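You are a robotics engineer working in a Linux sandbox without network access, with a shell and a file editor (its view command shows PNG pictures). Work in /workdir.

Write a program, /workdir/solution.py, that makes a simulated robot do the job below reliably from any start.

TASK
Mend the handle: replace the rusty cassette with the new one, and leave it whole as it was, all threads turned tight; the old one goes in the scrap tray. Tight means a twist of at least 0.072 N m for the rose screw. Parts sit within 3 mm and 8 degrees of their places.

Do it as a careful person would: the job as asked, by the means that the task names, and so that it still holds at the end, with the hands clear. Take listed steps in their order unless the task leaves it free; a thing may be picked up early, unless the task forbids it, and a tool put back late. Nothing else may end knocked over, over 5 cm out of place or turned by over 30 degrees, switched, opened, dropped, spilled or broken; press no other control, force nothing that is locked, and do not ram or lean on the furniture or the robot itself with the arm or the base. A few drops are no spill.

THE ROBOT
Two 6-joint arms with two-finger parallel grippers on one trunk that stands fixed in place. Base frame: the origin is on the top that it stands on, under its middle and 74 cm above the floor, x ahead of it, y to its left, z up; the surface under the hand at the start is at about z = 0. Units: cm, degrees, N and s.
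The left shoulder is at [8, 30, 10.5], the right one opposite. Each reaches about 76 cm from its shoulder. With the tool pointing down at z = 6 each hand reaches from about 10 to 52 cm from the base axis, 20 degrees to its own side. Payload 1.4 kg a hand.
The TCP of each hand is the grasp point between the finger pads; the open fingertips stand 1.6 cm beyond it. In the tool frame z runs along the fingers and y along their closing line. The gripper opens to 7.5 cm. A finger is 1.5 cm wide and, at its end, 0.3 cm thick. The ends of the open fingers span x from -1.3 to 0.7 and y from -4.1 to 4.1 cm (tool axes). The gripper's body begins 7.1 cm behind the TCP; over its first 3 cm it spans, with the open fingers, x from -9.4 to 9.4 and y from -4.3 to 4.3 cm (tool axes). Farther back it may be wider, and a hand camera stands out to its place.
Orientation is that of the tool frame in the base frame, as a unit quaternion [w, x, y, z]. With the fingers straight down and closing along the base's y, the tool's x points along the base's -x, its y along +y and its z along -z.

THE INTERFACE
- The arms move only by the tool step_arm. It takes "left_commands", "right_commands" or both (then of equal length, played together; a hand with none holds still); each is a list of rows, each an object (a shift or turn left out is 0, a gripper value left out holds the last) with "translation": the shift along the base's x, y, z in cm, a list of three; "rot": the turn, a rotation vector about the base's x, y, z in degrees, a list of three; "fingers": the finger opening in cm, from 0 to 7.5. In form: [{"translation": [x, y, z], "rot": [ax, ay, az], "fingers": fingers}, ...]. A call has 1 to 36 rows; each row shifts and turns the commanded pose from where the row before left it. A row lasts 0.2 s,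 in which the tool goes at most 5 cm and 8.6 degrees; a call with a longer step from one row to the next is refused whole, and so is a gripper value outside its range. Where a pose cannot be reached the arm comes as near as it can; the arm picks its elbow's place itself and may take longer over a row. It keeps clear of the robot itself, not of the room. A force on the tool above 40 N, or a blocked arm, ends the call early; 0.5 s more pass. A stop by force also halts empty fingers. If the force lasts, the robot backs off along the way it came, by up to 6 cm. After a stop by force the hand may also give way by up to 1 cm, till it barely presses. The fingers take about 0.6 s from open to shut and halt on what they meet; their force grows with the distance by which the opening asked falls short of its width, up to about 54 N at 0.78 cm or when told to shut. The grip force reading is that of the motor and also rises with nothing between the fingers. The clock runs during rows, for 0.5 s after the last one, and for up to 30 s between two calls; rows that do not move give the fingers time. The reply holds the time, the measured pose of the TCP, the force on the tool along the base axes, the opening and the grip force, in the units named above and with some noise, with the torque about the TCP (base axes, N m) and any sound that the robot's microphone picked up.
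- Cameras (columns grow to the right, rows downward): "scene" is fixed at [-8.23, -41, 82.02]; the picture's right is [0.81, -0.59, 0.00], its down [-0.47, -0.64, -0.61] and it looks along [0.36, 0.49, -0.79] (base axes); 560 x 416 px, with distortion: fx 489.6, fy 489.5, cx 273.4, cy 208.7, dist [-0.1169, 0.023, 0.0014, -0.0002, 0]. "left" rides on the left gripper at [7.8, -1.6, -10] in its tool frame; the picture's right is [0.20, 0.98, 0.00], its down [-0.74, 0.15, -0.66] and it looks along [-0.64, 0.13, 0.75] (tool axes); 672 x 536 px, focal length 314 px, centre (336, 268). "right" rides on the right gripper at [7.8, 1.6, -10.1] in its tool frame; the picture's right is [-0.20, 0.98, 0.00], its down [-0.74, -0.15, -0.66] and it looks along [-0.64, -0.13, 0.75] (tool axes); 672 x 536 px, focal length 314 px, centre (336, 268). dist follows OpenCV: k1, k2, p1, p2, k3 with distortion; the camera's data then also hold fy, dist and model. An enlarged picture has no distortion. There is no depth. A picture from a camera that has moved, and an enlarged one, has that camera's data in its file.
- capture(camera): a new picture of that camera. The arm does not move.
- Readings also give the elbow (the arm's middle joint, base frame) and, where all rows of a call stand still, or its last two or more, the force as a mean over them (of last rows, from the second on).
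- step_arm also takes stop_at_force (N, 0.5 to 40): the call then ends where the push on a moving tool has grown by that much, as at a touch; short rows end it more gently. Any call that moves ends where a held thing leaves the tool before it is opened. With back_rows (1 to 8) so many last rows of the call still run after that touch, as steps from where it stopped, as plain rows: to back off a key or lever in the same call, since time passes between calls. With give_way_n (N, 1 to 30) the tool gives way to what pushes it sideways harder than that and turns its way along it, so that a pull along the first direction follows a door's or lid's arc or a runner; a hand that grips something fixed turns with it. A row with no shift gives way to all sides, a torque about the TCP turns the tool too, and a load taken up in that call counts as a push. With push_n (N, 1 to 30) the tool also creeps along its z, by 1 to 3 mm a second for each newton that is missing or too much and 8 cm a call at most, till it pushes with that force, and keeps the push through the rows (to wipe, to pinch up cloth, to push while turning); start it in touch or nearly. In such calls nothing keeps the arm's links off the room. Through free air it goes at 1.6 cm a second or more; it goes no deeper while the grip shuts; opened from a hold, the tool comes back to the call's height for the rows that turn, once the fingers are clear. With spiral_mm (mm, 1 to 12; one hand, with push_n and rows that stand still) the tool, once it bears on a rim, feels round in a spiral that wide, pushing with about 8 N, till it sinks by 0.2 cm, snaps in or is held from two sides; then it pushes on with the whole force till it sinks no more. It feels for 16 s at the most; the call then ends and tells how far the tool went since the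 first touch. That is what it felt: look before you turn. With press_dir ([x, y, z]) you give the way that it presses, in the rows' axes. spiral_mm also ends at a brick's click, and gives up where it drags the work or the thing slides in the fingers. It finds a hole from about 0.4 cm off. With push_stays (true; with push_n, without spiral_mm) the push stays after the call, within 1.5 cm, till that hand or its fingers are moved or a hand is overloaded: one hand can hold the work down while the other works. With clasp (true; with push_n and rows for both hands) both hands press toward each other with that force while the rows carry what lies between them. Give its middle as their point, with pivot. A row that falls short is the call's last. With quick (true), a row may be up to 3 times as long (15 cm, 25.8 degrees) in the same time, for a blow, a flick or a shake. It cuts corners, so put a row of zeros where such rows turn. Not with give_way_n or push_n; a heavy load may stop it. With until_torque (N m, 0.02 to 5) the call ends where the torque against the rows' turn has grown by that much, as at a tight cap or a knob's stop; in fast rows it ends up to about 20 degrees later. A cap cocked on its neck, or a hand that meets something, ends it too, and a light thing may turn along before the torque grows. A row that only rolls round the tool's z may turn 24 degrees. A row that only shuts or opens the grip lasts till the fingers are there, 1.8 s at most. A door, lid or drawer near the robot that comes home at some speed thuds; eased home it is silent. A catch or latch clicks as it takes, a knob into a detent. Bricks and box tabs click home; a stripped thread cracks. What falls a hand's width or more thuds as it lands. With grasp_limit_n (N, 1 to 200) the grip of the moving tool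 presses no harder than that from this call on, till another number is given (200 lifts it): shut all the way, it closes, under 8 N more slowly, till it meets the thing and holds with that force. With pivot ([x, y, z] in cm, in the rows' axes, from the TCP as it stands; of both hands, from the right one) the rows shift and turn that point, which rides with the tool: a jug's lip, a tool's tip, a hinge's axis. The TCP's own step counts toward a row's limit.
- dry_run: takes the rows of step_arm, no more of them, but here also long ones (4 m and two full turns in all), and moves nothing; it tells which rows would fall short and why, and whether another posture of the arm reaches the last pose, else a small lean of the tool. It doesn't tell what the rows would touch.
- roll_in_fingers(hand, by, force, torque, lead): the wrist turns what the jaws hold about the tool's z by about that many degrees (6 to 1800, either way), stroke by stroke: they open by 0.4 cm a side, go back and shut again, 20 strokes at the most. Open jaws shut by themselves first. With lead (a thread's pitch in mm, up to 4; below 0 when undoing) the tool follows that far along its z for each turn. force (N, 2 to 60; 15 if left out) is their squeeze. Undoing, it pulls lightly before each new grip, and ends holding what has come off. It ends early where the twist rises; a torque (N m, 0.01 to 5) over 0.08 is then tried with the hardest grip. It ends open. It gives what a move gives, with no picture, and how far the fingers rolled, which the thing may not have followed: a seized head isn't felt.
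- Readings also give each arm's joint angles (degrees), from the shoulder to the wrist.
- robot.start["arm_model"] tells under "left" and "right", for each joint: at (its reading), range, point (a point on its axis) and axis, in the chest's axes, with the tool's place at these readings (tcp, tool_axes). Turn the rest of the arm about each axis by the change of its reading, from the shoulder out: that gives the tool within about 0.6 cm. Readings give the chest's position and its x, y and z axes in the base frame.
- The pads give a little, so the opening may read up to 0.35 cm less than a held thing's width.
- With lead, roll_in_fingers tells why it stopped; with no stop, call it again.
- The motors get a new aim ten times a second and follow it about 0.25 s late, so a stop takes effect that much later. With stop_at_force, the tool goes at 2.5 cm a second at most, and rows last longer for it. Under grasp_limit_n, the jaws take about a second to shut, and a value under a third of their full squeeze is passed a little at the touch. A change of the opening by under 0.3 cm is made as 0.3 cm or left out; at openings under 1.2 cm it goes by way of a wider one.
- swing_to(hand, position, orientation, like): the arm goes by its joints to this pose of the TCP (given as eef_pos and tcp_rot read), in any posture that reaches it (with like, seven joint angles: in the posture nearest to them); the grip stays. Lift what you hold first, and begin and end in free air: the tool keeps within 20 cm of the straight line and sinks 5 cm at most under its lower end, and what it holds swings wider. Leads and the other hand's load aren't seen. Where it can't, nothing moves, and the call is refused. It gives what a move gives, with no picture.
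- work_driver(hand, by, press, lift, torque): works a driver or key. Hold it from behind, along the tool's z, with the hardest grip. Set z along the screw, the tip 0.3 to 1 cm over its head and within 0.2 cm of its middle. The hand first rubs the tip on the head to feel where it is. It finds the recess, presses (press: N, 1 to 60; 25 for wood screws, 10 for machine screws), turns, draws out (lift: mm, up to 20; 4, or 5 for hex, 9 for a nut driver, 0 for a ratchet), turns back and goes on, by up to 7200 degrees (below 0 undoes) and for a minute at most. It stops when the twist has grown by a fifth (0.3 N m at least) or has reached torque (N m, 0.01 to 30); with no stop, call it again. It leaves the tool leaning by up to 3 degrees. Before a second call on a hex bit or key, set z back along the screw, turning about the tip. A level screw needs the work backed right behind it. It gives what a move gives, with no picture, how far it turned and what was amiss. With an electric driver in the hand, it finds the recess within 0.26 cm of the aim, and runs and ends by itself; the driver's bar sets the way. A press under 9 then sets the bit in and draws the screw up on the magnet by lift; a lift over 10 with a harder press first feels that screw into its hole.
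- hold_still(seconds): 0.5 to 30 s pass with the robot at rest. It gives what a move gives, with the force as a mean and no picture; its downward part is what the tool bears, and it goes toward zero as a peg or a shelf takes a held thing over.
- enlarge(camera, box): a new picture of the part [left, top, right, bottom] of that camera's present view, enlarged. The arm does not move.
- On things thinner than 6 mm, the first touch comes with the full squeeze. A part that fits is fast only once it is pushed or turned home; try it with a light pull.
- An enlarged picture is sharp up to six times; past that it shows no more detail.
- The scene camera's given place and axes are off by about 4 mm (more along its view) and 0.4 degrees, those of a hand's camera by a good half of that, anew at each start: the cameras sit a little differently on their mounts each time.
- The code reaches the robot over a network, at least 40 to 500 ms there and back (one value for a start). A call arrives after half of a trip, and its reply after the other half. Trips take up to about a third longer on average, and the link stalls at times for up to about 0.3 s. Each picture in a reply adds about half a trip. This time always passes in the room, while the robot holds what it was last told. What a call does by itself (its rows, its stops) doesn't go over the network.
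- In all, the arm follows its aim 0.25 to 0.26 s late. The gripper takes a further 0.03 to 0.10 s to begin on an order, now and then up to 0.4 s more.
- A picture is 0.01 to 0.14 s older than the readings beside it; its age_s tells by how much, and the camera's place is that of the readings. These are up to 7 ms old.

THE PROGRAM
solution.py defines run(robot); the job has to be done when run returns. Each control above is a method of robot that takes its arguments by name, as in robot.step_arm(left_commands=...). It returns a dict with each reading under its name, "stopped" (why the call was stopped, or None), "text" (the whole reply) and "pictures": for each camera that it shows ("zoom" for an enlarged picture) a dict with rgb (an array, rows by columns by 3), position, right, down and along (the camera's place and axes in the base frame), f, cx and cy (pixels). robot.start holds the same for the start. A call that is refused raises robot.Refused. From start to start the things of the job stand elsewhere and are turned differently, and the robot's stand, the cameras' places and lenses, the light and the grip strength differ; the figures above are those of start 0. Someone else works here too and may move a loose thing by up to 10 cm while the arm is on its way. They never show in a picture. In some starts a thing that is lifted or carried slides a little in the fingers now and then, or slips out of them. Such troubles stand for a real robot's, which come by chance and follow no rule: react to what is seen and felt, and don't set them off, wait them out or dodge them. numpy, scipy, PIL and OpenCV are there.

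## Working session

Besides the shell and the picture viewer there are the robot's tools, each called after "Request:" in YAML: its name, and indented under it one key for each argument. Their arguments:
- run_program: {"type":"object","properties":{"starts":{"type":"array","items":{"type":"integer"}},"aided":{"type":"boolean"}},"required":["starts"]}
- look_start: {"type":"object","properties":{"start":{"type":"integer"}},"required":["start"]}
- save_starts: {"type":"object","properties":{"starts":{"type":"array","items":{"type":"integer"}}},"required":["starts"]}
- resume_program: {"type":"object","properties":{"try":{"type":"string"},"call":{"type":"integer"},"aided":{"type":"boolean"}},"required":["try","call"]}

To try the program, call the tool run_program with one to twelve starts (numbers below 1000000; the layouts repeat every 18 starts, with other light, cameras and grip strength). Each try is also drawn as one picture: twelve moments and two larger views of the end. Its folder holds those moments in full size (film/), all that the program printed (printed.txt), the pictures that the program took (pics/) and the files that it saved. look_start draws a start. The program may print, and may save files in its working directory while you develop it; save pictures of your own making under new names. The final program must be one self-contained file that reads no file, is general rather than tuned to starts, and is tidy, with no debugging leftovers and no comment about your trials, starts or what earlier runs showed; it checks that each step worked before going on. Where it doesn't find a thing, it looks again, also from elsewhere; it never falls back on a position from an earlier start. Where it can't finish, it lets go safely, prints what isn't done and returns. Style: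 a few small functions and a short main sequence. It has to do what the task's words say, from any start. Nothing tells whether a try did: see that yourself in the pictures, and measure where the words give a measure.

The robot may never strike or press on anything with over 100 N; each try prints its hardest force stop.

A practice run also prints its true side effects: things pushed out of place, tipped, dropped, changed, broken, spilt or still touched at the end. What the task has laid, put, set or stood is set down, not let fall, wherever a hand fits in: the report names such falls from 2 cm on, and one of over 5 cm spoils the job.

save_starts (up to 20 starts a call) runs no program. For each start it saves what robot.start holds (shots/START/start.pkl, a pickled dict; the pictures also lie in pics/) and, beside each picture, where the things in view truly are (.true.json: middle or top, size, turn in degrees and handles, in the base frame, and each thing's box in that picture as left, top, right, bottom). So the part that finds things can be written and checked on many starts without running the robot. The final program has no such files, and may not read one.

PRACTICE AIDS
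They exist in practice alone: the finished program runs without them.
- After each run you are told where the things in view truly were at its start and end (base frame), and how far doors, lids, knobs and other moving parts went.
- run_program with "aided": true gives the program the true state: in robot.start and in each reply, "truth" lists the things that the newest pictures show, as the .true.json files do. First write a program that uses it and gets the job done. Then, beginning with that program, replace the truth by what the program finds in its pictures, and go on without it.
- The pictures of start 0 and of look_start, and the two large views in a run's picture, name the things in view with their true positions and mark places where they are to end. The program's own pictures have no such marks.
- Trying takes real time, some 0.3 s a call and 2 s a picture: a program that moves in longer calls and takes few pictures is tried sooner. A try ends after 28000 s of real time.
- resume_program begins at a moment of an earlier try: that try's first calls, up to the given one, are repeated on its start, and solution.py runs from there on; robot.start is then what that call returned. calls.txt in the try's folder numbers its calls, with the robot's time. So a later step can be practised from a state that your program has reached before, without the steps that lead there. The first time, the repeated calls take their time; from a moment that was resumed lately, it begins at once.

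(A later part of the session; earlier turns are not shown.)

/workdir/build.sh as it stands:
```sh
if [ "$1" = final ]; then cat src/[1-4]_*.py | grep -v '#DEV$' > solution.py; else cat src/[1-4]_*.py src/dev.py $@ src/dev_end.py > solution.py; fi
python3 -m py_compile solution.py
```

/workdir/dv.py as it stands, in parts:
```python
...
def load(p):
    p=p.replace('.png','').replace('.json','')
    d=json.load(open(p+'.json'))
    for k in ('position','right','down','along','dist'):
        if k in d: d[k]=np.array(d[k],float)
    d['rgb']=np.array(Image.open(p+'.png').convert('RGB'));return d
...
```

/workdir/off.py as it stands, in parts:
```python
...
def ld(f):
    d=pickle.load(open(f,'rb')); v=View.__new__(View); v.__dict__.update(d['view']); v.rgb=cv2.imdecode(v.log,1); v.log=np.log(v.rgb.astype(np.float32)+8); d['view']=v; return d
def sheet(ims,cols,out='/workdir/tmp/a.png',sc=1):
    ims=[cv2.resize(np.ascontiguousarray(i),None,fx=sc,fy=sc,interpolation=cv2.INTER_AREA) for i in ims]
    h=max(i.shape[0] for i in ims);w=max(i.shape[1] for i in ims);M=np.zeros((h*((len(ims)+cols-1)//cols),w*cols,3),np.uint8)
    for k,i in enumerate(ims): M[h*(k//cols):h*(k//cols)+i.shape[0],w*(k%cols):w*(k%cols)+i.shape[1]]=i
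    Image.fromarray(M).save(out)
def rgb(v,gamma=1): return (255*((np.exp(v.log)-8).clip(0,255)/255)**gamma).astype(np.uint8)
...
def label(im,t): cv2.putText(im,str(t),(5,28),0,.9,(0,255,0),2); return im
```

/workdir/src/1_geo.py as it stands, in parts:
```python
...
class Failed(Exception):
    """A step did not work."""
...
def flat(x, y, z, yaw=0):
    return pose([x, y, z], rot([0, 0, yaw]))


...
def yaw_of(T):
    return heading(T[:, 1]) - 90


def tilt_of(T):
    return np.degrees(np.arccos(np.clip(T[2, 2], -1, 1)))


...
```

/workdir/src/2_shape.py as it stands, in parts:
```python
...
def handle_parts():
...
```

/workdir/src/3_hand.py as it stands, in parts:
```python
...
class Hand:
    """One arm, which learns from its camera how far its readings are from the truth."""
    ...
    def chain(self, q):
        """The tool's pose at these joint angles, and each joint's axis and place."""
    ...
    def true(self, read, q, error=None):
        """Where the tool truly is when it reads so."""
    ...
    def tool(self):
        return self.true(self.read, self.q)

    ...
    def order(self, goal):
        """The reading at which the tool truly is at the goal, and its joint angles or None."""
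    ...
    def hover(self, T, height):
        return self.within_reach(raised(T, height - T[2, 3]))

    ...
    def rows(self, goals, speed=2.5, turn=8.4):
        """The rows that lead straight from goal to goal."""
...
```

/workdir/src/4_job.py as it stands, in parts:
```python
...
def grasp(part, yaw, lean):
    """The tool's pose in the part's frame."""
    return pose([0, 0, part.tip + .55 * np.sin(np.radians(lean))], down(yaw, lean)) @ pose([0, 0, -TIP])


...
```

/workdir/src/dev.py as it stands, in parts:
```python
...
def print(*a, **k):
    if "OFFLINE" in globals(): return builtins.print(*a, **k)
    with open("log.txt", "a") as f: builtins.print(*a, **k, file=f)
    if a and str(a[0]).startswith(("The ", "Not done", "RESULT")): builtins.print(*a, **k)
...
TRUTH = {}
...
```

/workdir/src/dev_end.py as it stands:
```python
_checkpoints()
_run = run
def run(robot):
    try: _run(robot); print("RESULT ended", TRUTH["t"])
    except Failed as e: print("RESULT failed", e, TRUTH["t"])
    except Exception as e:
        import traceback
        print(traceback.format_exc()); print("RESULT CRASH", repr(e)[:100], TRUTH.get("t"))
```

View /workdir/runs/032_start3/film.png

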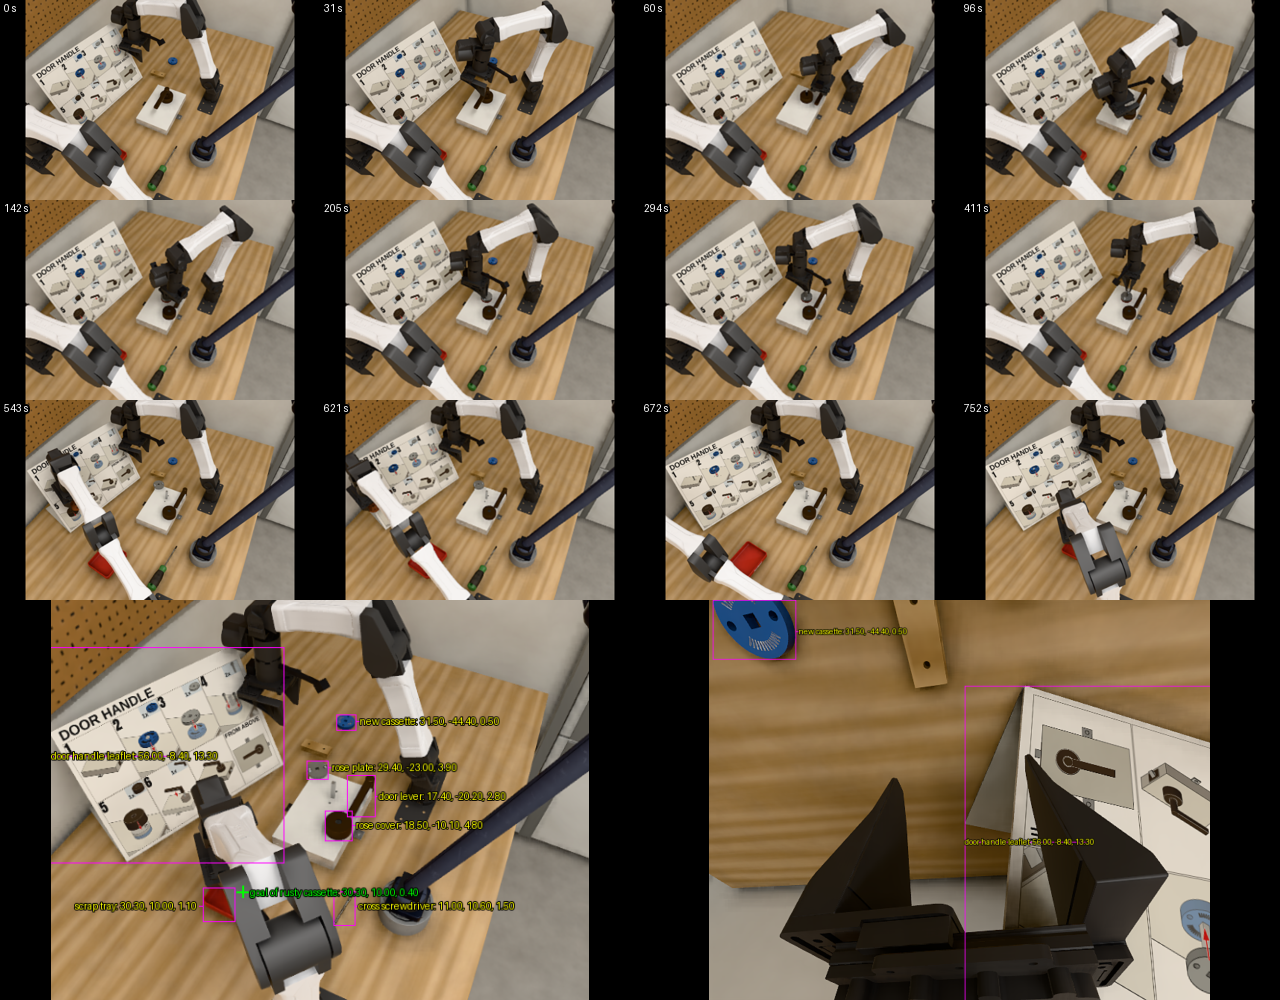

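```bash
cd /workdir && cat off.py; ls runs/032_start3/d*.pkl | sed 's/.*\///' | tr '\n' ' ' | cut -c1-1200; grep -n -B3 -A12 "something is in the way\|tray has moved" runs/032_start3/log.txt | grep -v "NOT SEEN" | cut -c1-200 | head -70
```

```text
"""offline helpers: from off import *"""
import glob,os,sys,json
OFFLINE=1
exec(''.join(open(f).read() for f in sorted(glob.glob('/workdir/src/[1-4]_*.py')))+open('/workdir/src/dev.py').read())
from PIL import Image
def dump(*a,**k): pass
def ld(f):
    d=pickle.load(open(f,'rb')); v=View.__new__(View); v.__dict__.update(d['view']); v.rgb=cv2.imdecode(v.log,1); v.log=np.log(v.rgb.astype(np.float32)+8); d['view']=v; return d
def sheet(ims,cols,out='/workdir/tmp/a.png',sc=1):
    ims=[cv2.resize(np.ascontiguousarray(i),None,fx=sc,fy=sc,interpolation=cv2.INTER_AREA) for i in ims]
    h=max(i.shape[0] for i in ims);w=max(i.shape[1] for i in ims);M=np.zeros((h*((len(ims)+cols-1)//cols),w*cols,3),np.uint8)
    for k,i in enumerate(ims): M[h*(k//cols):h*(k//cols)+i.shape[0],w*(k%cols):w*(k%cols)+i.shape[1]]=i
    Image.fromarray(M).save(out)
def rgb(v,gamma=1): return (255*((np.exp(v.log)-8).clip(0,255)/255)**gamma).astype(np.uint8)
def dots(im,uv,c=(255,0,255),r=1):
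    for q in np.reshape(uv,(-1,2)): cv2.circle(im,tuple(int(x) for x in np.rint(q)),r,c,-1)
    return im
def label(im,t): cv2.putText(im,str(t),(5,28),0,.9,(0,255,0),2); return im
d001_tip.pkl d002_tip.pkl d003_tip.pkl d004_tip.pkl d005_tip.pkl d006_nodoor.pkl d007_wide.pkl d008_locate.pkl d009_wide.pkl d010_locate.pkl d011_locate.pkl d012_held.pkl d013_locate.pkl d014_locate.pkl d015_held.pkl d016_locate.pkl d017_locate.pkl d018_nodoor.pkl d019_held.pkl d020_locate.pkl d021_locate.pkl d022_locate.pkl d023_wide.pkl d024_wide.pkl d025_wide.pkl d026_wide.pkl d027_wide.pkl d028_wide.pkl d029_wide.pkl d030_wide.pkl d031_wide.pkl d032_wide.pkl d033_wide.pkl d034_wide.pkl d035_wide.pkl d036_wide.pkl d037_wide.pkl d038_wide.pkl d039_nodoor.pkl d040_wide.pkl d041_nodoor.pkl d042_wide.pkl d043_nodoor.pkl d044_wide.pkl d045_nodoor.pkl d046_wide.pkl d047_nodoor.pkl d048_wide.pkl d049_nodoor.pkl d050_locate.pkl d051_wide.pkl d052_nodoor.pkl d053_wide.pkl d054_nodoor.pkl d055_wide.pkl d056_nodoor.pkl d057_wide.pkl d058_nodoor.pkl d059_wide.pkl d060_nodoor.pkl d061_wide.pkl d062_nodoor.pkl d063_wide.pkl d064_nodoor.pkl d065_wide.pkl d066_nodoor.pkl d067_wide.pkl d068_nodoor.pkl d069_wide.pkl d070_nodoor.pkl d071_wide.pkl d072_nodoor.pkl d073_wide.pkl d074_nodoor.pkl d075_wide.pkl d076_nodoor.pkl d077_wide.pkl d078_nodoor.pkl d079_wide.pkl d080_nodoor.pkl d081_wide.pkl d08
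249-   lowered [-1.7  0.4  0.8] [-0.45  0.13  1.32] [-0.08  1.25  0.15]
250-   stop: stopped in row 2 (left hand): the force on the tool changed by as much as was as [ 6.51 35.53  3.63]
251-   lowered [-1.2  0.  -0.3] [-0.58  0.04  1.29] [-0.02  1.21 -0.21]
252:The rusty cassette: something is in the way down.
253-   to [ 8.08 35.62  0.4 ] 82 yaw 7 724.4 call 570
255-   see tray [ 8.08 35.62  0.  ] 82 -> None [11.12  7.57] | err None [([30.3, 10.0, 1.1], -91.0, 0)]
256-   see tray [ 8.08 35.62  0.  ] 82 -> None [11.12  7.57] | err None [([30.3, 10.0, 1.1], -91.0, 0)]
257-   see tray [ 6.1 27.7  0. ] -268 -> [0.6 0.5 0. ] [ 0.   0.  -1.6] [11.4  8.4] | err [-0.6  0.7  0. ] 1 
258:The rusty cassette: the tray has moved.
259-   to [ 6.7 28.2  0.4] 30 yaw -45 732.3 call 578
260-   door left 2 of 2 4.6 [ 0.51 -0.19  0.39] [-0.53 -0.14  0.04]
261-   see tray [ 6.7 28.2  0. ] 90 -> [ 0.7 -0.8  0. ] [0. 0. 0.] [11.6  9.4] | err [ 0.1 -0.1  0. ] 1 
262:The rusty cassette: the tray has moved.
263-   to [ 7.4 27.4  0.4] 30 yaw -45 739.8 call 583
264-   door left 2 of 3 0.3 [-0.01 -0.02  0.01] [-0.03 -0.02  0.  ]
265-   see tray [ 7.4 27.4  0. ] 90 -> [0.03 0.01 0.  ] [ 0.   0.  -1.5] [11.83  9.47] | err [ 0.1 -0.1  0. ] -0 
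266-   see rusty cassette [ 7.5  27.26  4.01] 30 -> None 0.27 | err None [([30.5, 9.9, 4.8], -58.0, 16)]
267-   lowered [-1.4  0.9  6. ] [0.06 0.01 0.07] [-0.32  0.01 -0.24]
268-   see rusty cassette [ 7.4 27.4  0.4] 30 -> [ 0.03 -0.02  0.05] [0.1 0.2 1.3] 0.99 | err [-0.1 -0.   0.1] 0 
269-RESULT failed the rusty cassette could not be moved 752.0
```

```bash
cd /workdir && cat > t1.py <<'E'
from off import *
ims=[]
tray=handle_parts()[-1]
for n in ('d009_wide','d010_locate','d022_locate','d023_wide','d024_wide','d026_wide'):
    d=ld(f'runs/032_start3/{n}.pkl'); v=d['view']; im=rgb(v)
    print(n,d['part'],d['tool'][:3,3], None if d['T'] is None else d['T'][:3,3])
    ims.append(label(im,n))
sheet(ims,3,sc=.7)
E
OMP_NUM_THREADS=1 python3 t1.py
```

```text
d009_wide tray [ 3.79  2.81 14.98] None
d010_locate tray [ 3.79  2.81 14.98] [ 6.1 32.5  0. ]
d022_locate tray [-0.12  0.54 11.54] [ 7.61 35.26  0.  ]
d023_wide tray [-0.12  0.54 11.54] None
d024_wide tray [-0.1   0.57 11.64] None
d026_wide tray [-0.1   0.56 11.65] None
```

View /workdir/tmp/a.png

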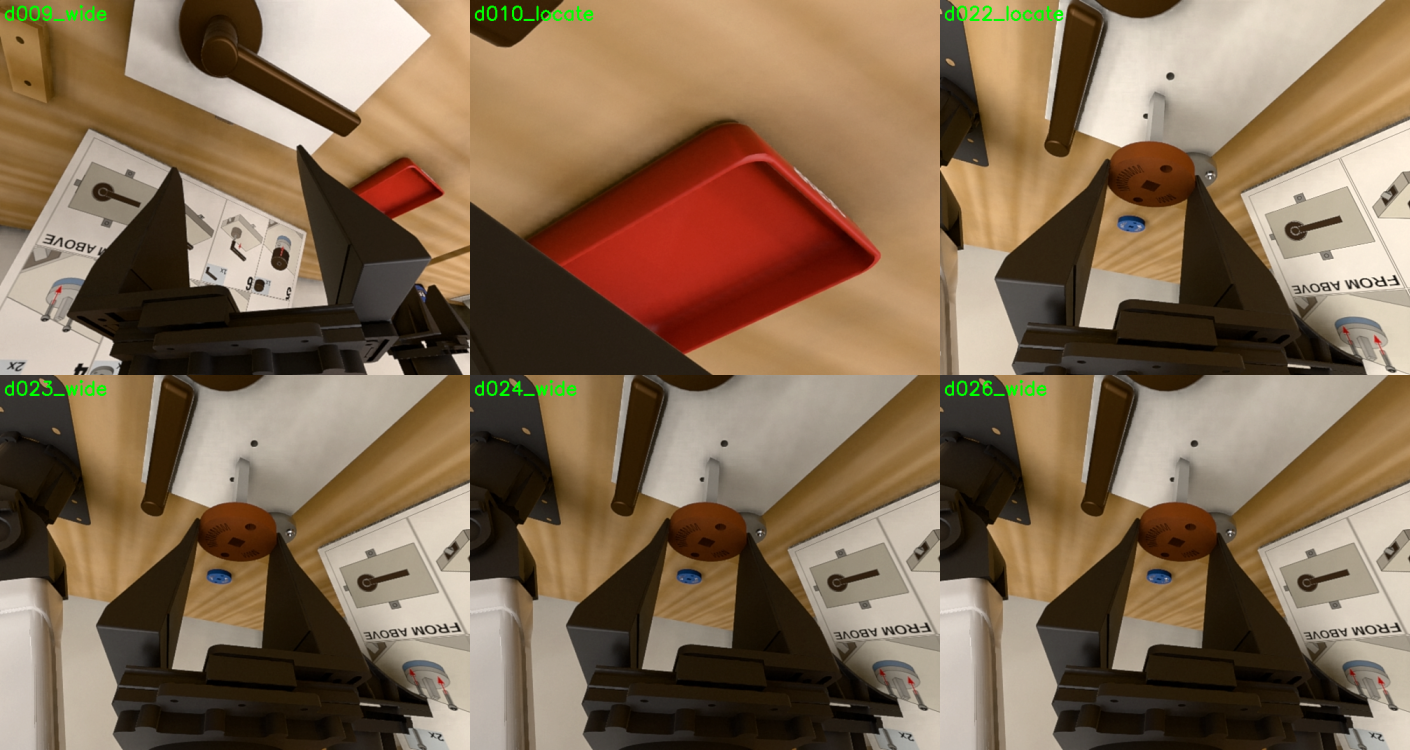

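```bash
cd /workdir && ls runs/032_start3 | grep -v "pkl" ; sed -n '228,246p' runs/032_start3/calls.txt | cut -c1-420
```

```text
calls.txt
film
film.png
log.txt
pics
printed.txt
solution.py
228 481.4 s step_arm
229 482.6 s step_arm
230 483.6 s step_arm
231 485.3 s step_arm
232 486.4 s step_arm
233 487.6 s step_arm
234 489.1 s step_arm
235 492.1 s step_arm
236 493.0 s step_arm
237 493.2 s capture
238 493.5 s enlarge
239 493.8 s capture
240 494.3 s capture
241 496.7 s step_arm
242 496.8 s capture
243 497.1 s capture
244 498.4 s step_arm
245 498.5 s capture
246 498.8 s capture
```

```bash
cd /workdir && cat > x4.py <<'E'
RESUME=("032_start3",9)
_st = Hand.step
N=[0]
def step(h, rows, **o):
    r=_st(h, rows, **o)
    if TRUTH["n"]>=235:
        print("ROWS", len(rows), [ (np.round(x.get("translation",[0]),1).tolist(), np.round(x.get("rot",[0]),1).tolist()) for x in rows[:8]]); print(h.reply["text"]); N[0]+=1
        if N[0]>3: raise Failed("enough")
    return r
Hand.step=step
E
sh build.sh x4.py
```

```text
(no output)
```

Request:
resume_program:
  try: "032_start3"
  call: 222
  aided: true

```text
start 3: the program ran to its end; ended at 500 s after 26 calls; force stops 0; side effects: handle rusty is still touched; picture: runs/033_start3/film.png
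truly, at the start (base frame, cm): new cassette middle [31.5, -44.4, 0.5], turned -88.0 degrees; rose cover middle [23.0, -17.5, 4.8], turned -90.0 degrees; door lever middle [23.0, -12.6, 8.1], turned -90.0 degrees; scrap tray middle [31.2, 17.5, 1.1], turned -98.0 degrees; door handle leaflet middle [53.7, -8.4, 13.3], turned -101.0 degrees; cross screwdriver middle [11.0, 10.6, 1.5], turned -94.0 degrees
truly, at the end (base frame, cm): new cassette middle [31.5, -44.4, 0.5], turned -88.0 degrees; rose plate middle [29.4, -23.0, 3.9], turned -135.0 degrees; rose screw middle [30.7, -21.7, 3.3], turned -22.0 degrees; rose cover middle [18.5, -10.1, 4.8], turned -60.0 degrees; door lever middle [17.4, -20.2, 2.8], turned -90.0 degrees; rusty cassette middle [23.1, -17.5, 10.2], turned -90.0 degrees; handle scrap top [31.2, 17.5, 0.4], turned -98.0 degrees; door handle leaflet middle [53.7, -8.4, 13.3], turned -101.0 degrees; cross screwdriver middle [11.0, 10.6, 1.5], turned -94.0 degrees; scrap tray middle [31.2, 17.5, 1.1], turned -98.0 degrees
The rusty cassette: enough.
RESULT failed enough 500.3
```

```bash
cd /workdir && tail -n 40 runs/033_start3/log.txt | cut -c1-900 | grep -v "^left_\|^right_" | head -50
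```

```text
left hand out of reach, approached as far as the arm can: row 1 (row 1: the arm would meet the other arm; short by 3.0 cm and 4.0 degrees)
left joints allow a turn about the tool's z of: [0.0, -120.0]
right joints allow a turn about the tool's z of: [120.0, 0.0]
chest position: [-0.01, -0.03, 10.49]
chest axes: [[1.0, 0.0, 0.0], [0.0, 1.0, 0.0], [0.0, 0.0, 1.0]]
The rusty cassette: enough.
ROWS 4 [([0], [0]), ([0], [0]), ([0], [0]), ([0], [0])]
time_s: 500.3
left joints allow a turn about the tool's z of: [0.0, -120.0]
right joints allow a turn about the tool's z of: [120.0, 0.0]
chest position: [-0.01, -0.03, 10.49]
chest axes: [[1.0, 0.0, 0.0], [0.0, 1.0, 0.0], [0.0, 0.0, 1.0]]
RESULT failed enough 500.3
```

```bash
cd /workdir && grep -n "ROWS\|out of reach\|eef_pos\|joint angles\|elbow" runs/033_start3/log.txt | cut -c1-520; python3 - <<'E'
import pickle
s=pickle.load(open('/workdir/shots/3/start.pkl','rb')); print([k for k in s])
E
```

```text
11:ROWS 29 [([-0.6, -2.7, 0.7], [-0.2, -0.2, -4.0]), ([-0.6, -2.7, 0.7], [-0.2, -0.2, -4.0]), ([-0.6, -2.7, 0.7], [-0.2, -0.2, -4.0]), ([-0.6, -2.7, 0.7], [-0.2, -0.2, -4.0]), ([-0.6, -2.7, 0.7], [-0.2, -0.2, -4.0]), ([-0.6, -2.7, 0.7], [-0.2, -0.2, -4.0]), ([-0.6, -2.7, 0.7], [-0.2, -0.2, -4.0]), ([-0.6, -2.7, 0.7], [-0.2, -0.2, -4.0])]
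13:left_eef_pos: [22.93, -16.99, 12.16]
19:left_joint angles: [69.9, 47.5, 0.0, 38.1, 73.4, 88.3, -3.6]
20:left_elbow: [13.4, 9.8, 28.31]
21:left hand out of reach, approached as far as the arm can: row 1 (row 1: the arm would meet the other arm; short by 2.9 cm and 4.0 degrees)
22:right_eef_pos: [39.72, -29.74, 13.08]
28:right_joint angles: [0.3, 24.7, 0.0, 73.1, 82.2, 90.0, 0.8]
29:right_elbow: [19.0, -29.91, 34.49]
35:ROWS 29 [([-0.5, -2.7, 0.0], [-1.0, -0.8, -3.9]), ([-0.5, -2.7, 0.0], [-1.0, -0.8, -3.9]), ([-0.5, -2.7, 0.0], [-1.0, -0.8, -3.9]), ([-0.5, -2.7, 0.0], [-1.0, -0.8, -3.9]), ([-0.5, -2.7, 0.0], [-1.0, -0.8, -3.9]), ([-0.5, -2.7, 0.0], [-1.0, -0.8, -3.9]), ([-0.5, -2.7, 0.0], [-1.0, -0.8, -3.9]), ([-0.5, -2.7, 0.0], [-1.0, -0.8, -3.9])]
37:left_eef_pos: [22.93, -16.99, 12.16]
43:left_joint angles: [69.9, 47.6, 0.0, 38.1, 73.4, 88.3, -3.6]
44:left_elbow: [13.4, 9.8, 28.31]
45:left hand out of reach, approached as far as the arm can: row 1 (row 1: the arm would meet the other arm; short by 2.8 cm and 4.0 degrees)
46:right_eef_pos: [39.72, -29.74, 13.08]
52:right_joint angles: [0.3, 24.7, 0.0, 73.1, 82.2, 90.0, 0.8]
53:right_elbow: [19.0, -29.91, 34.49]
59:ROWS 26 [([-0.6, -2.9, 0.0], [-1.0, -0.9, -4.1]), ([-0.6, -2.9, 0.0], [-1.0, -0.9, -4.1]), ([-0.6, -2.9, 0.0], [-1.0, -0.9, -4.1]), ([-0.6, -2.9, 0.0], [-1.0, -0.9, -4.1]), ([-0.6, -2.9, 0.0], [-1.0, -0.9, -4.1]), ([-0.6, -2.9, 0.0], [-1.0, -0.9, -4.1]), ([-0.6, -2.9, 0.0], [-1.0, -0.9, -4.1]), ([-0.6, -2.9, 0.0], [-1.0, -0.9, -4.1])]
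61:left_eef_pos: [22.94, -16.99, 12.15]
67:left_joint angles: [69.9, 47.6, 0.0, 38.1, 73.4, 88.3, -3.6]
68:left_elbow: [13.4, 9.8, 28.31]
69:left hand out of reach, approached as far as the arm can: row 1 (row 1: the arm would meet the other arm; short by 3.0 cm and 4.0 degrees)
70:right_eef_pos: [39.72, -29.74, 13.08]
76:right_joint angles: [0.3, 24.7, 0.0, 73.1, 82.2, 90.0, 0.8]
77:right_elbow: [19.0, -29.91, 34.49]
83:ROWS 26 [([-0.4, -3.0, 0.0], [-1.2, -0.9, -3.9]), ([-0.4, -3.0, 0.0], [-1.2, -0.9, -3.9]), ([-0.4, -3.0, 0.0], [-1.2, -0.9, -3.9]), ([-0.4, -3.0, 0.0], [-1.2, -0.9, -3.9]), ([-0.4, -3.0, 0.0], [-1.2, -0.9, -3.9]), ([-0.4, -3.0, 0.0], [-1.2, -0.9, -3.9]), ([-0.4, -3.0, 0.0], [-1.2, -0.9, -3.9]), ([-0.4, -3.0, 0.0], [-1.2, -0.9, -3.9])]
85:left_eef_pos: [22.94, -16.99, 12.15]
91:left_joint angles: [69.9, 47.6, 0.0, 38.1, 73.4, 88.3, -3.6]
92:left_elbow: [13.4, 9.8, 28.31]
93:left hand out of reach, approached as far as the arm can: row 1 (row 1: the arm would meet the other arm; short by 3.0 cm and 4.0 degrees)
94:right_eef_pos: [39.73, -29.74, 13.08]
100:right_joint angles: [0.3, 24.7, 0.0, 73.1, 82.2, 90.0, 0.8]
101:right_elbow: [19.0, -29.91, 34.49]
107:ROWS 4 [([0], [0]), ([0], [0]), ([0], [0]), ([0], [0])]
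109:left_eef_pos: [22.94, -16.99, 12.15]
116:left_joint angles: [69.9, 47.6, 0.0, 38.1, 73.4, 88.3, -3.6]
117:left_elbow: [13.4, 9.8, 28.31]
118:right_eef_pos: [39.73, -29.74, 13.08]
125:right_joint angles: [0.3, 24.7, 0.0, 73.1, 82.2, 90.0, 0.8]
126:right_elbow: [19.0, -29.91, 34.49]
['stopped', 'text', 'time_s', 'left_eef_pos', 'left_tcp_rot', 'left_force', 'left_moment', 'left_grip_width', 'left_finger_force', 'left_joint angles', 'left_elbow', 'right_eef_pos', 'right_tcp_rot', 'right_force', 'right_moment', 'right_grip_width', 'right_finger_force', 'right_joint angles', 'right_elbow', 'chest position', 'chest axes', 'pictures', 'arm_model']
```

```bash
cd /workdir && cat > t1.py <<'E'
from off import *
class R: start=pickle.load(open('shots/3/start.pkl','rb'))
h=Hand(R,'left')
s=pickle.load(open('runs/032_start3/step09.pkl','rb')); h.__dict__.update(s['hands'][0])
d=ld('runs/032_start3/d022_locate.pkl'); h.error=d['error']
rusty=handle_parts()[3]
G=grasp(rusty,-75,21)
h.read,h.q=h.order(d['tool']); h.aim=h.read
print(h.tool[:3,3],h.q)
goal=flat(7.61,35.26,.4+3.5,52)@G
for T in (h.tool,goal):
    H=h.hover(T,13.6); print(H[:3,3],yaw_of(H),180-tilt_of(H),h.order(H)[1], h.order(H)[0][:3,3])
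a,b=(h.order(h.hover(T,13.6))[1] for T in (h.tool,goal))
for q in np.linspace(a,b,int(abs(b-a).max()/24)+2):
    T=h.true(h.chain(q)[0],q); H=h.hover(T,13.6); print(q,T[:3,3],H[:3,3],h.order(H)[0][:3,3]-h.origin,h.order(H)[1])
print(h.range)
E
OMP_NUM_THREADS=1 python3 t1.py
```

```text
[-0.12  0.54 11.54] [69.97 47.65 38.24 73.08 88.45 -3.81]
[-0.12  0.54 13.6 ] -75.36895112997694 20.94151761867502 [69.94 53.26 22.68 83.04 88.43 -3.83] [ 22.99 -17.04  14.06]
[ 7.08 35.48 13.6 ] -23.000000000000014 21.00000000000003 [ 26.29  -9.31 109.92  58.4   91.63   4.29] [30.64 17.93 13.92]
[69.94 53.26 22.68 83.04 88.43 -3.83] [-0.12  0.55 13.6 ] [-0.12  0.55 13.6 ] [ 0.29 -0.93 14.06] [69.94 53.17 22.85 82.96 88.43 -3.83]
[59.03 37.62 44.49 76.88 89.23 -1.8 ] [ 6.44  8.06 16.27] [ 6.44  8.06 13.6 ] [ 6.95  6.51 14.03] [59.01 34.76 55.56 68.67 89.25 -1.82]
[48.11 21.98 66.3  70.72 90.03  0.23] [ 9.82 17.31 17.31] [ 9.82 17.31 13.6 ] [10.47 15.76 13.99] [48.09 20.25 77.27 61.48 90.03  0.21]
[37.2   6.34 88.11 64.56 90.83  2.26] [ 9.91 26.9  16.45] [ 9.91 26.9  13.6 ] [10.67 25.38 13.95] [37.16  5.7  95.35 57.97 90.82  2.22]
[ 26.29  -9.31 109.92  58.4   91.63   4.29] [ 7.08 35.52 13.6 ] [ 7.08 35.52 13.6 ] [ 7.94 34.06 13.92] [ 26.22  -9.34 109.95  58.41  91.61   4.23]
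[[-148.  173.]
 [ -88.  118.]
 [   2.  175.]
 [ -88.   88.]
 [   2.  178.]
 [-118.  118.]]
```

```bash
cd /workdir && head -n 34 runs/033_start3/log.txt | cut -c1-220; tail -n 28 runs/033_start3/calls.txt | tr '\n' ';'
```

```text
=== STEP 9 bring after call 222 t 468.0
PLAN rusty cassette left yaw -75 lean 21 468.0 call 222
   door left 3 of 3 0.7 [-0.05  0.03  0.01] [ 0.06 -0.03 -0.15]
   see rusty cassette [0.  0.  3.5] 0 -> [-0.    0.03  0.06] [ 0.1  0.1 -0.2] 0.85 | err [-0.   0.   0.1] -0 
   lowered [ 0.4 -0.3 -0.1] [ 0.   -0.01 -0.05] [-0.19  0.04  0.09]
   gripped 4.74 [-0.22  0.55  0.34] [-0.07 -0.1   0.  ]
   lifted 4.74 [-0.1 -1.4 -0.8] [ 0.1  -0.09  0.09]
   to [ 7.61 35.26  0.4 ] 52 yaw -23 488.9 call 232
   door left 3 of 3 1.7 [ 0.07  0.04 -0.06] [ 0.05 -0.09  0.05]
   see tray [ 7.61 35.26  0.  ] 82 -> None 0 | err None [([31.2, 17.5, 1.1], -98.0, 0)]
ROWS 29 [([-0.6, -2.7, 0.7], [-0.2, -0.2, -4.0]), ([-0.6, -2.7, 0.7], [-0.2, -0.2, -4.0]), ([-0.6, -2.7, 0.7], [-0.2, -0.2, -4.0]), ([-0.6, -2.7, 0.7], [-0.2, -0.2, -4.0]), ([-0.6, -2.7, 0.7], [-0.2, -0.2, -4.0]), ([-0.6
time_s: 493.5
left_eef_pos: [22.93, -16.99, 12.16]
left_tcp_rot: [0.144, 0.591, 0.786, -0.111]
left_force: [-0.1, 1.0, -0.8]
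left_moment: [-0.01, 0.03, 0.01]
left_grip_width: 4.74
left_finger_force: 52.8
left_joint angles: [69.9, 47.5, 0.0, 38.1, 73.4, 88.3, -3.6]
left_elbow: [13.4, 9.8, 28.31]
left hand out of reach, approached as far as the arm can: row 1 (row 1: the arm would meet the other arm; short by 2.9 cm and 4.0 degrees)
right_eef_pos: [39.72, -29.74, 13.08]
right_tcp_rot: [0.0, 0.004, 1.0, 0.0]
right_force: [0.3, 0.2, 0.4]
right_moment: [0.0, -0.03, -0.05]
right_grip_width: 7.5
right_finger_force: 0.0
right_joint angles: [0.3, 24.7, 0.0, 73.1, 82.2, 90.0, 0.8]
right_elbow: [19.0, -29.91, 34.49]
left joints allow a turn about the tool's z of: [0.0, -120.0]
right joints allow a turn about the tool's z of: [120.0, 0.0]
chest position: [-0.01, -0.03, 10.49]
chest axes: [[1.0, 0.0, 0.0], [0.0, 1.0, 0.0], [0.0, 0.0, 1.0]]
   door left 3 of 3 0.1 [ 0.  0. -0.] [ 0.01 -0.    0.02]
221 468.0 s step_arm;222 468.2 s enlarge;223 473.6 s step_arm;224 478.5 s step_arm;225 478.7 s capture;226 479.0 s enlarge;227 480.5 s step_arm;228 481.6 s step_arm;229 482.7 s step_arm;230 484.4 s step_arm;231 485.9 s step_arm;232 488.9 s step_arm;233 489.9 s step_arm;234 490.1 s capture;235 490.4 s enlarge;236 490.7 s capture;237 491.2 s capture;238 493.5 s step_arm;239 493.7 s capture;240 494.0 s capture;241 495.2 s step_arm;242 495.4 s capture;243 495.8 s capture;244 497.0 s step_arm;245 497.2 s capture;246 497.6 s capture;247 498.8 s step_arm;248 500.3 s step_arm;
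```

```bash
cd /workdir
grep -A14 "PLAN cover" runs/032_start14/log.txt | cut -c1-200 | grep -v "door "; grep -h "see cover" runs/031_start11/log.txt | cut -c1-200
```

```text
PLAN cover right yaw 45 lean 0 64.7 call 53
   see cover [0.  0.  3.5] 0 -> [-0.02 -0.   -0.02] [-0.4  0.3  1.3] 0.84 | err [-0. -0. -0.] 1 
   lowered [0.  1.1 0.3] [-0.06  0.02  0.03] [ 0.1  -0.12  0.27]
   gripped 5.5 [-0.77 -0.31  0.32] [ 0.06 -0.02  0.02]
   HEARD pop at 79.0
   lifted 5.5 [-1.3 -1.  -1.5] [-0.06 -0.05  0.06]
   to [-4.   7.   3.5] 0 yaw 45 79.0 call 63
   see cover [-4.07  7.05  6.86] 0 -> [0.11 0.14 0.01] [ 0.5 -0.4 -0.1] 0.92 | err [ 0.  -0.   0.1] 2 
   lowered [1.4 1.8 4.2] [-0.02 -0.09 -0.02] [-0.21  0.11 -0.02]
   see cover [-4.   7.   3.5] 0 -> [-0.09 -0.15  0.  ] [0.1 0.4 0.9] 0.91 | err [ 0. -0.  0.] 3 
=== STEP 6 undo after call 75 t 91.3
SCREW 1.8 right -88.0 64.0 91.3 call 75
--
PLAN cover right yaw 46 lean 0 1134.9 call 731
   see cover [-4.09  6.85  3.5 ] 1 -> [ 0.02 -0.02 -0.02] [0.1 0.1 0.6] 0.91 | err [ 0.  -0.1 -0. ] 3 
   lowered [-1.  -0.6  0.5] [ 0.01 -0.01  0.12] [ 0.01 -0.1  -0.15]
   gripped 5.38 [0.54 0.62 1.37] [-0.05  0.01 -0.03]
   lifted 5.38 [ 0.7 -0.2 -1.1] [-0.04 -0.04  0.17]
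   to [0.  0.  3.5] 0 yaw 45 1146.8 call 739
   see cover [ 0.02 -0.02  9.25] -0 -> [-0.13 -0.13  0.02] [ 0.2 -0.3  0.4] 0.9 | err [-0.   0.1 -0. ] 7 
   lowered [1.7 1.  5.3] [-0.02 -0.01  0.07] [ 0.21 -0.31 -0.05]
   HEARD snap at 1158.7
   pressed [ 2.7  2.  16.4] [-0.02 -0.01 -0.19] 5.36
   see cover [0.  0.  3.5] 0 -> [ 0.01 -0.08 -0.05] [-0.4  0.3  0.7] 0.85 | err [ 0.  -0.1 -0. ] 8 
=== STEP 26 bring after call 752 t 1162.5
PLAN lever right yaw 89 lean 0 1162.5 call 752
   see cover [0.  0.  3.5] 0 -> [-0.01 -0.   -0.01] [-0.3  0.2 -0.8] 0.9 | err [-0. -0. -0.] -1 
   see cover [-3.99  7.07  6.94] 0 -> [-0.02 -0.08  0.02] [ 0.1 -0.4  0.6] 0.88 | err [-0.  -0.   0.1] -0 
   see cover [-4.   7.   3.5] 0 -> [-0.04  0.07  0.01] [-0.1  0.4 -1. ] 0.86 | err [-0.1 -0.   0. ] -2 
   see cover [-4.04  7.07  3.51] -1 -> [ 0.14 -0.03 -0.02] [ 0.  -0.  -1.6] 0.89 | err [-0.  -0.1 -0. ] -4 
   see cover [0.   0.04 9.28] -0 -> [0.07 0.04 0.2 ] [-0.  -0.2 -0. ] 0.89 | err [ 0.1 -0.  -0. ] -3 
   see cover [0.  0.  3.5] 0 -> [-0.09  0.04 -0.03] [-0.4  0.5 -0. ] 0.88 | err [-0.1  0.  -0. ] -4 
```

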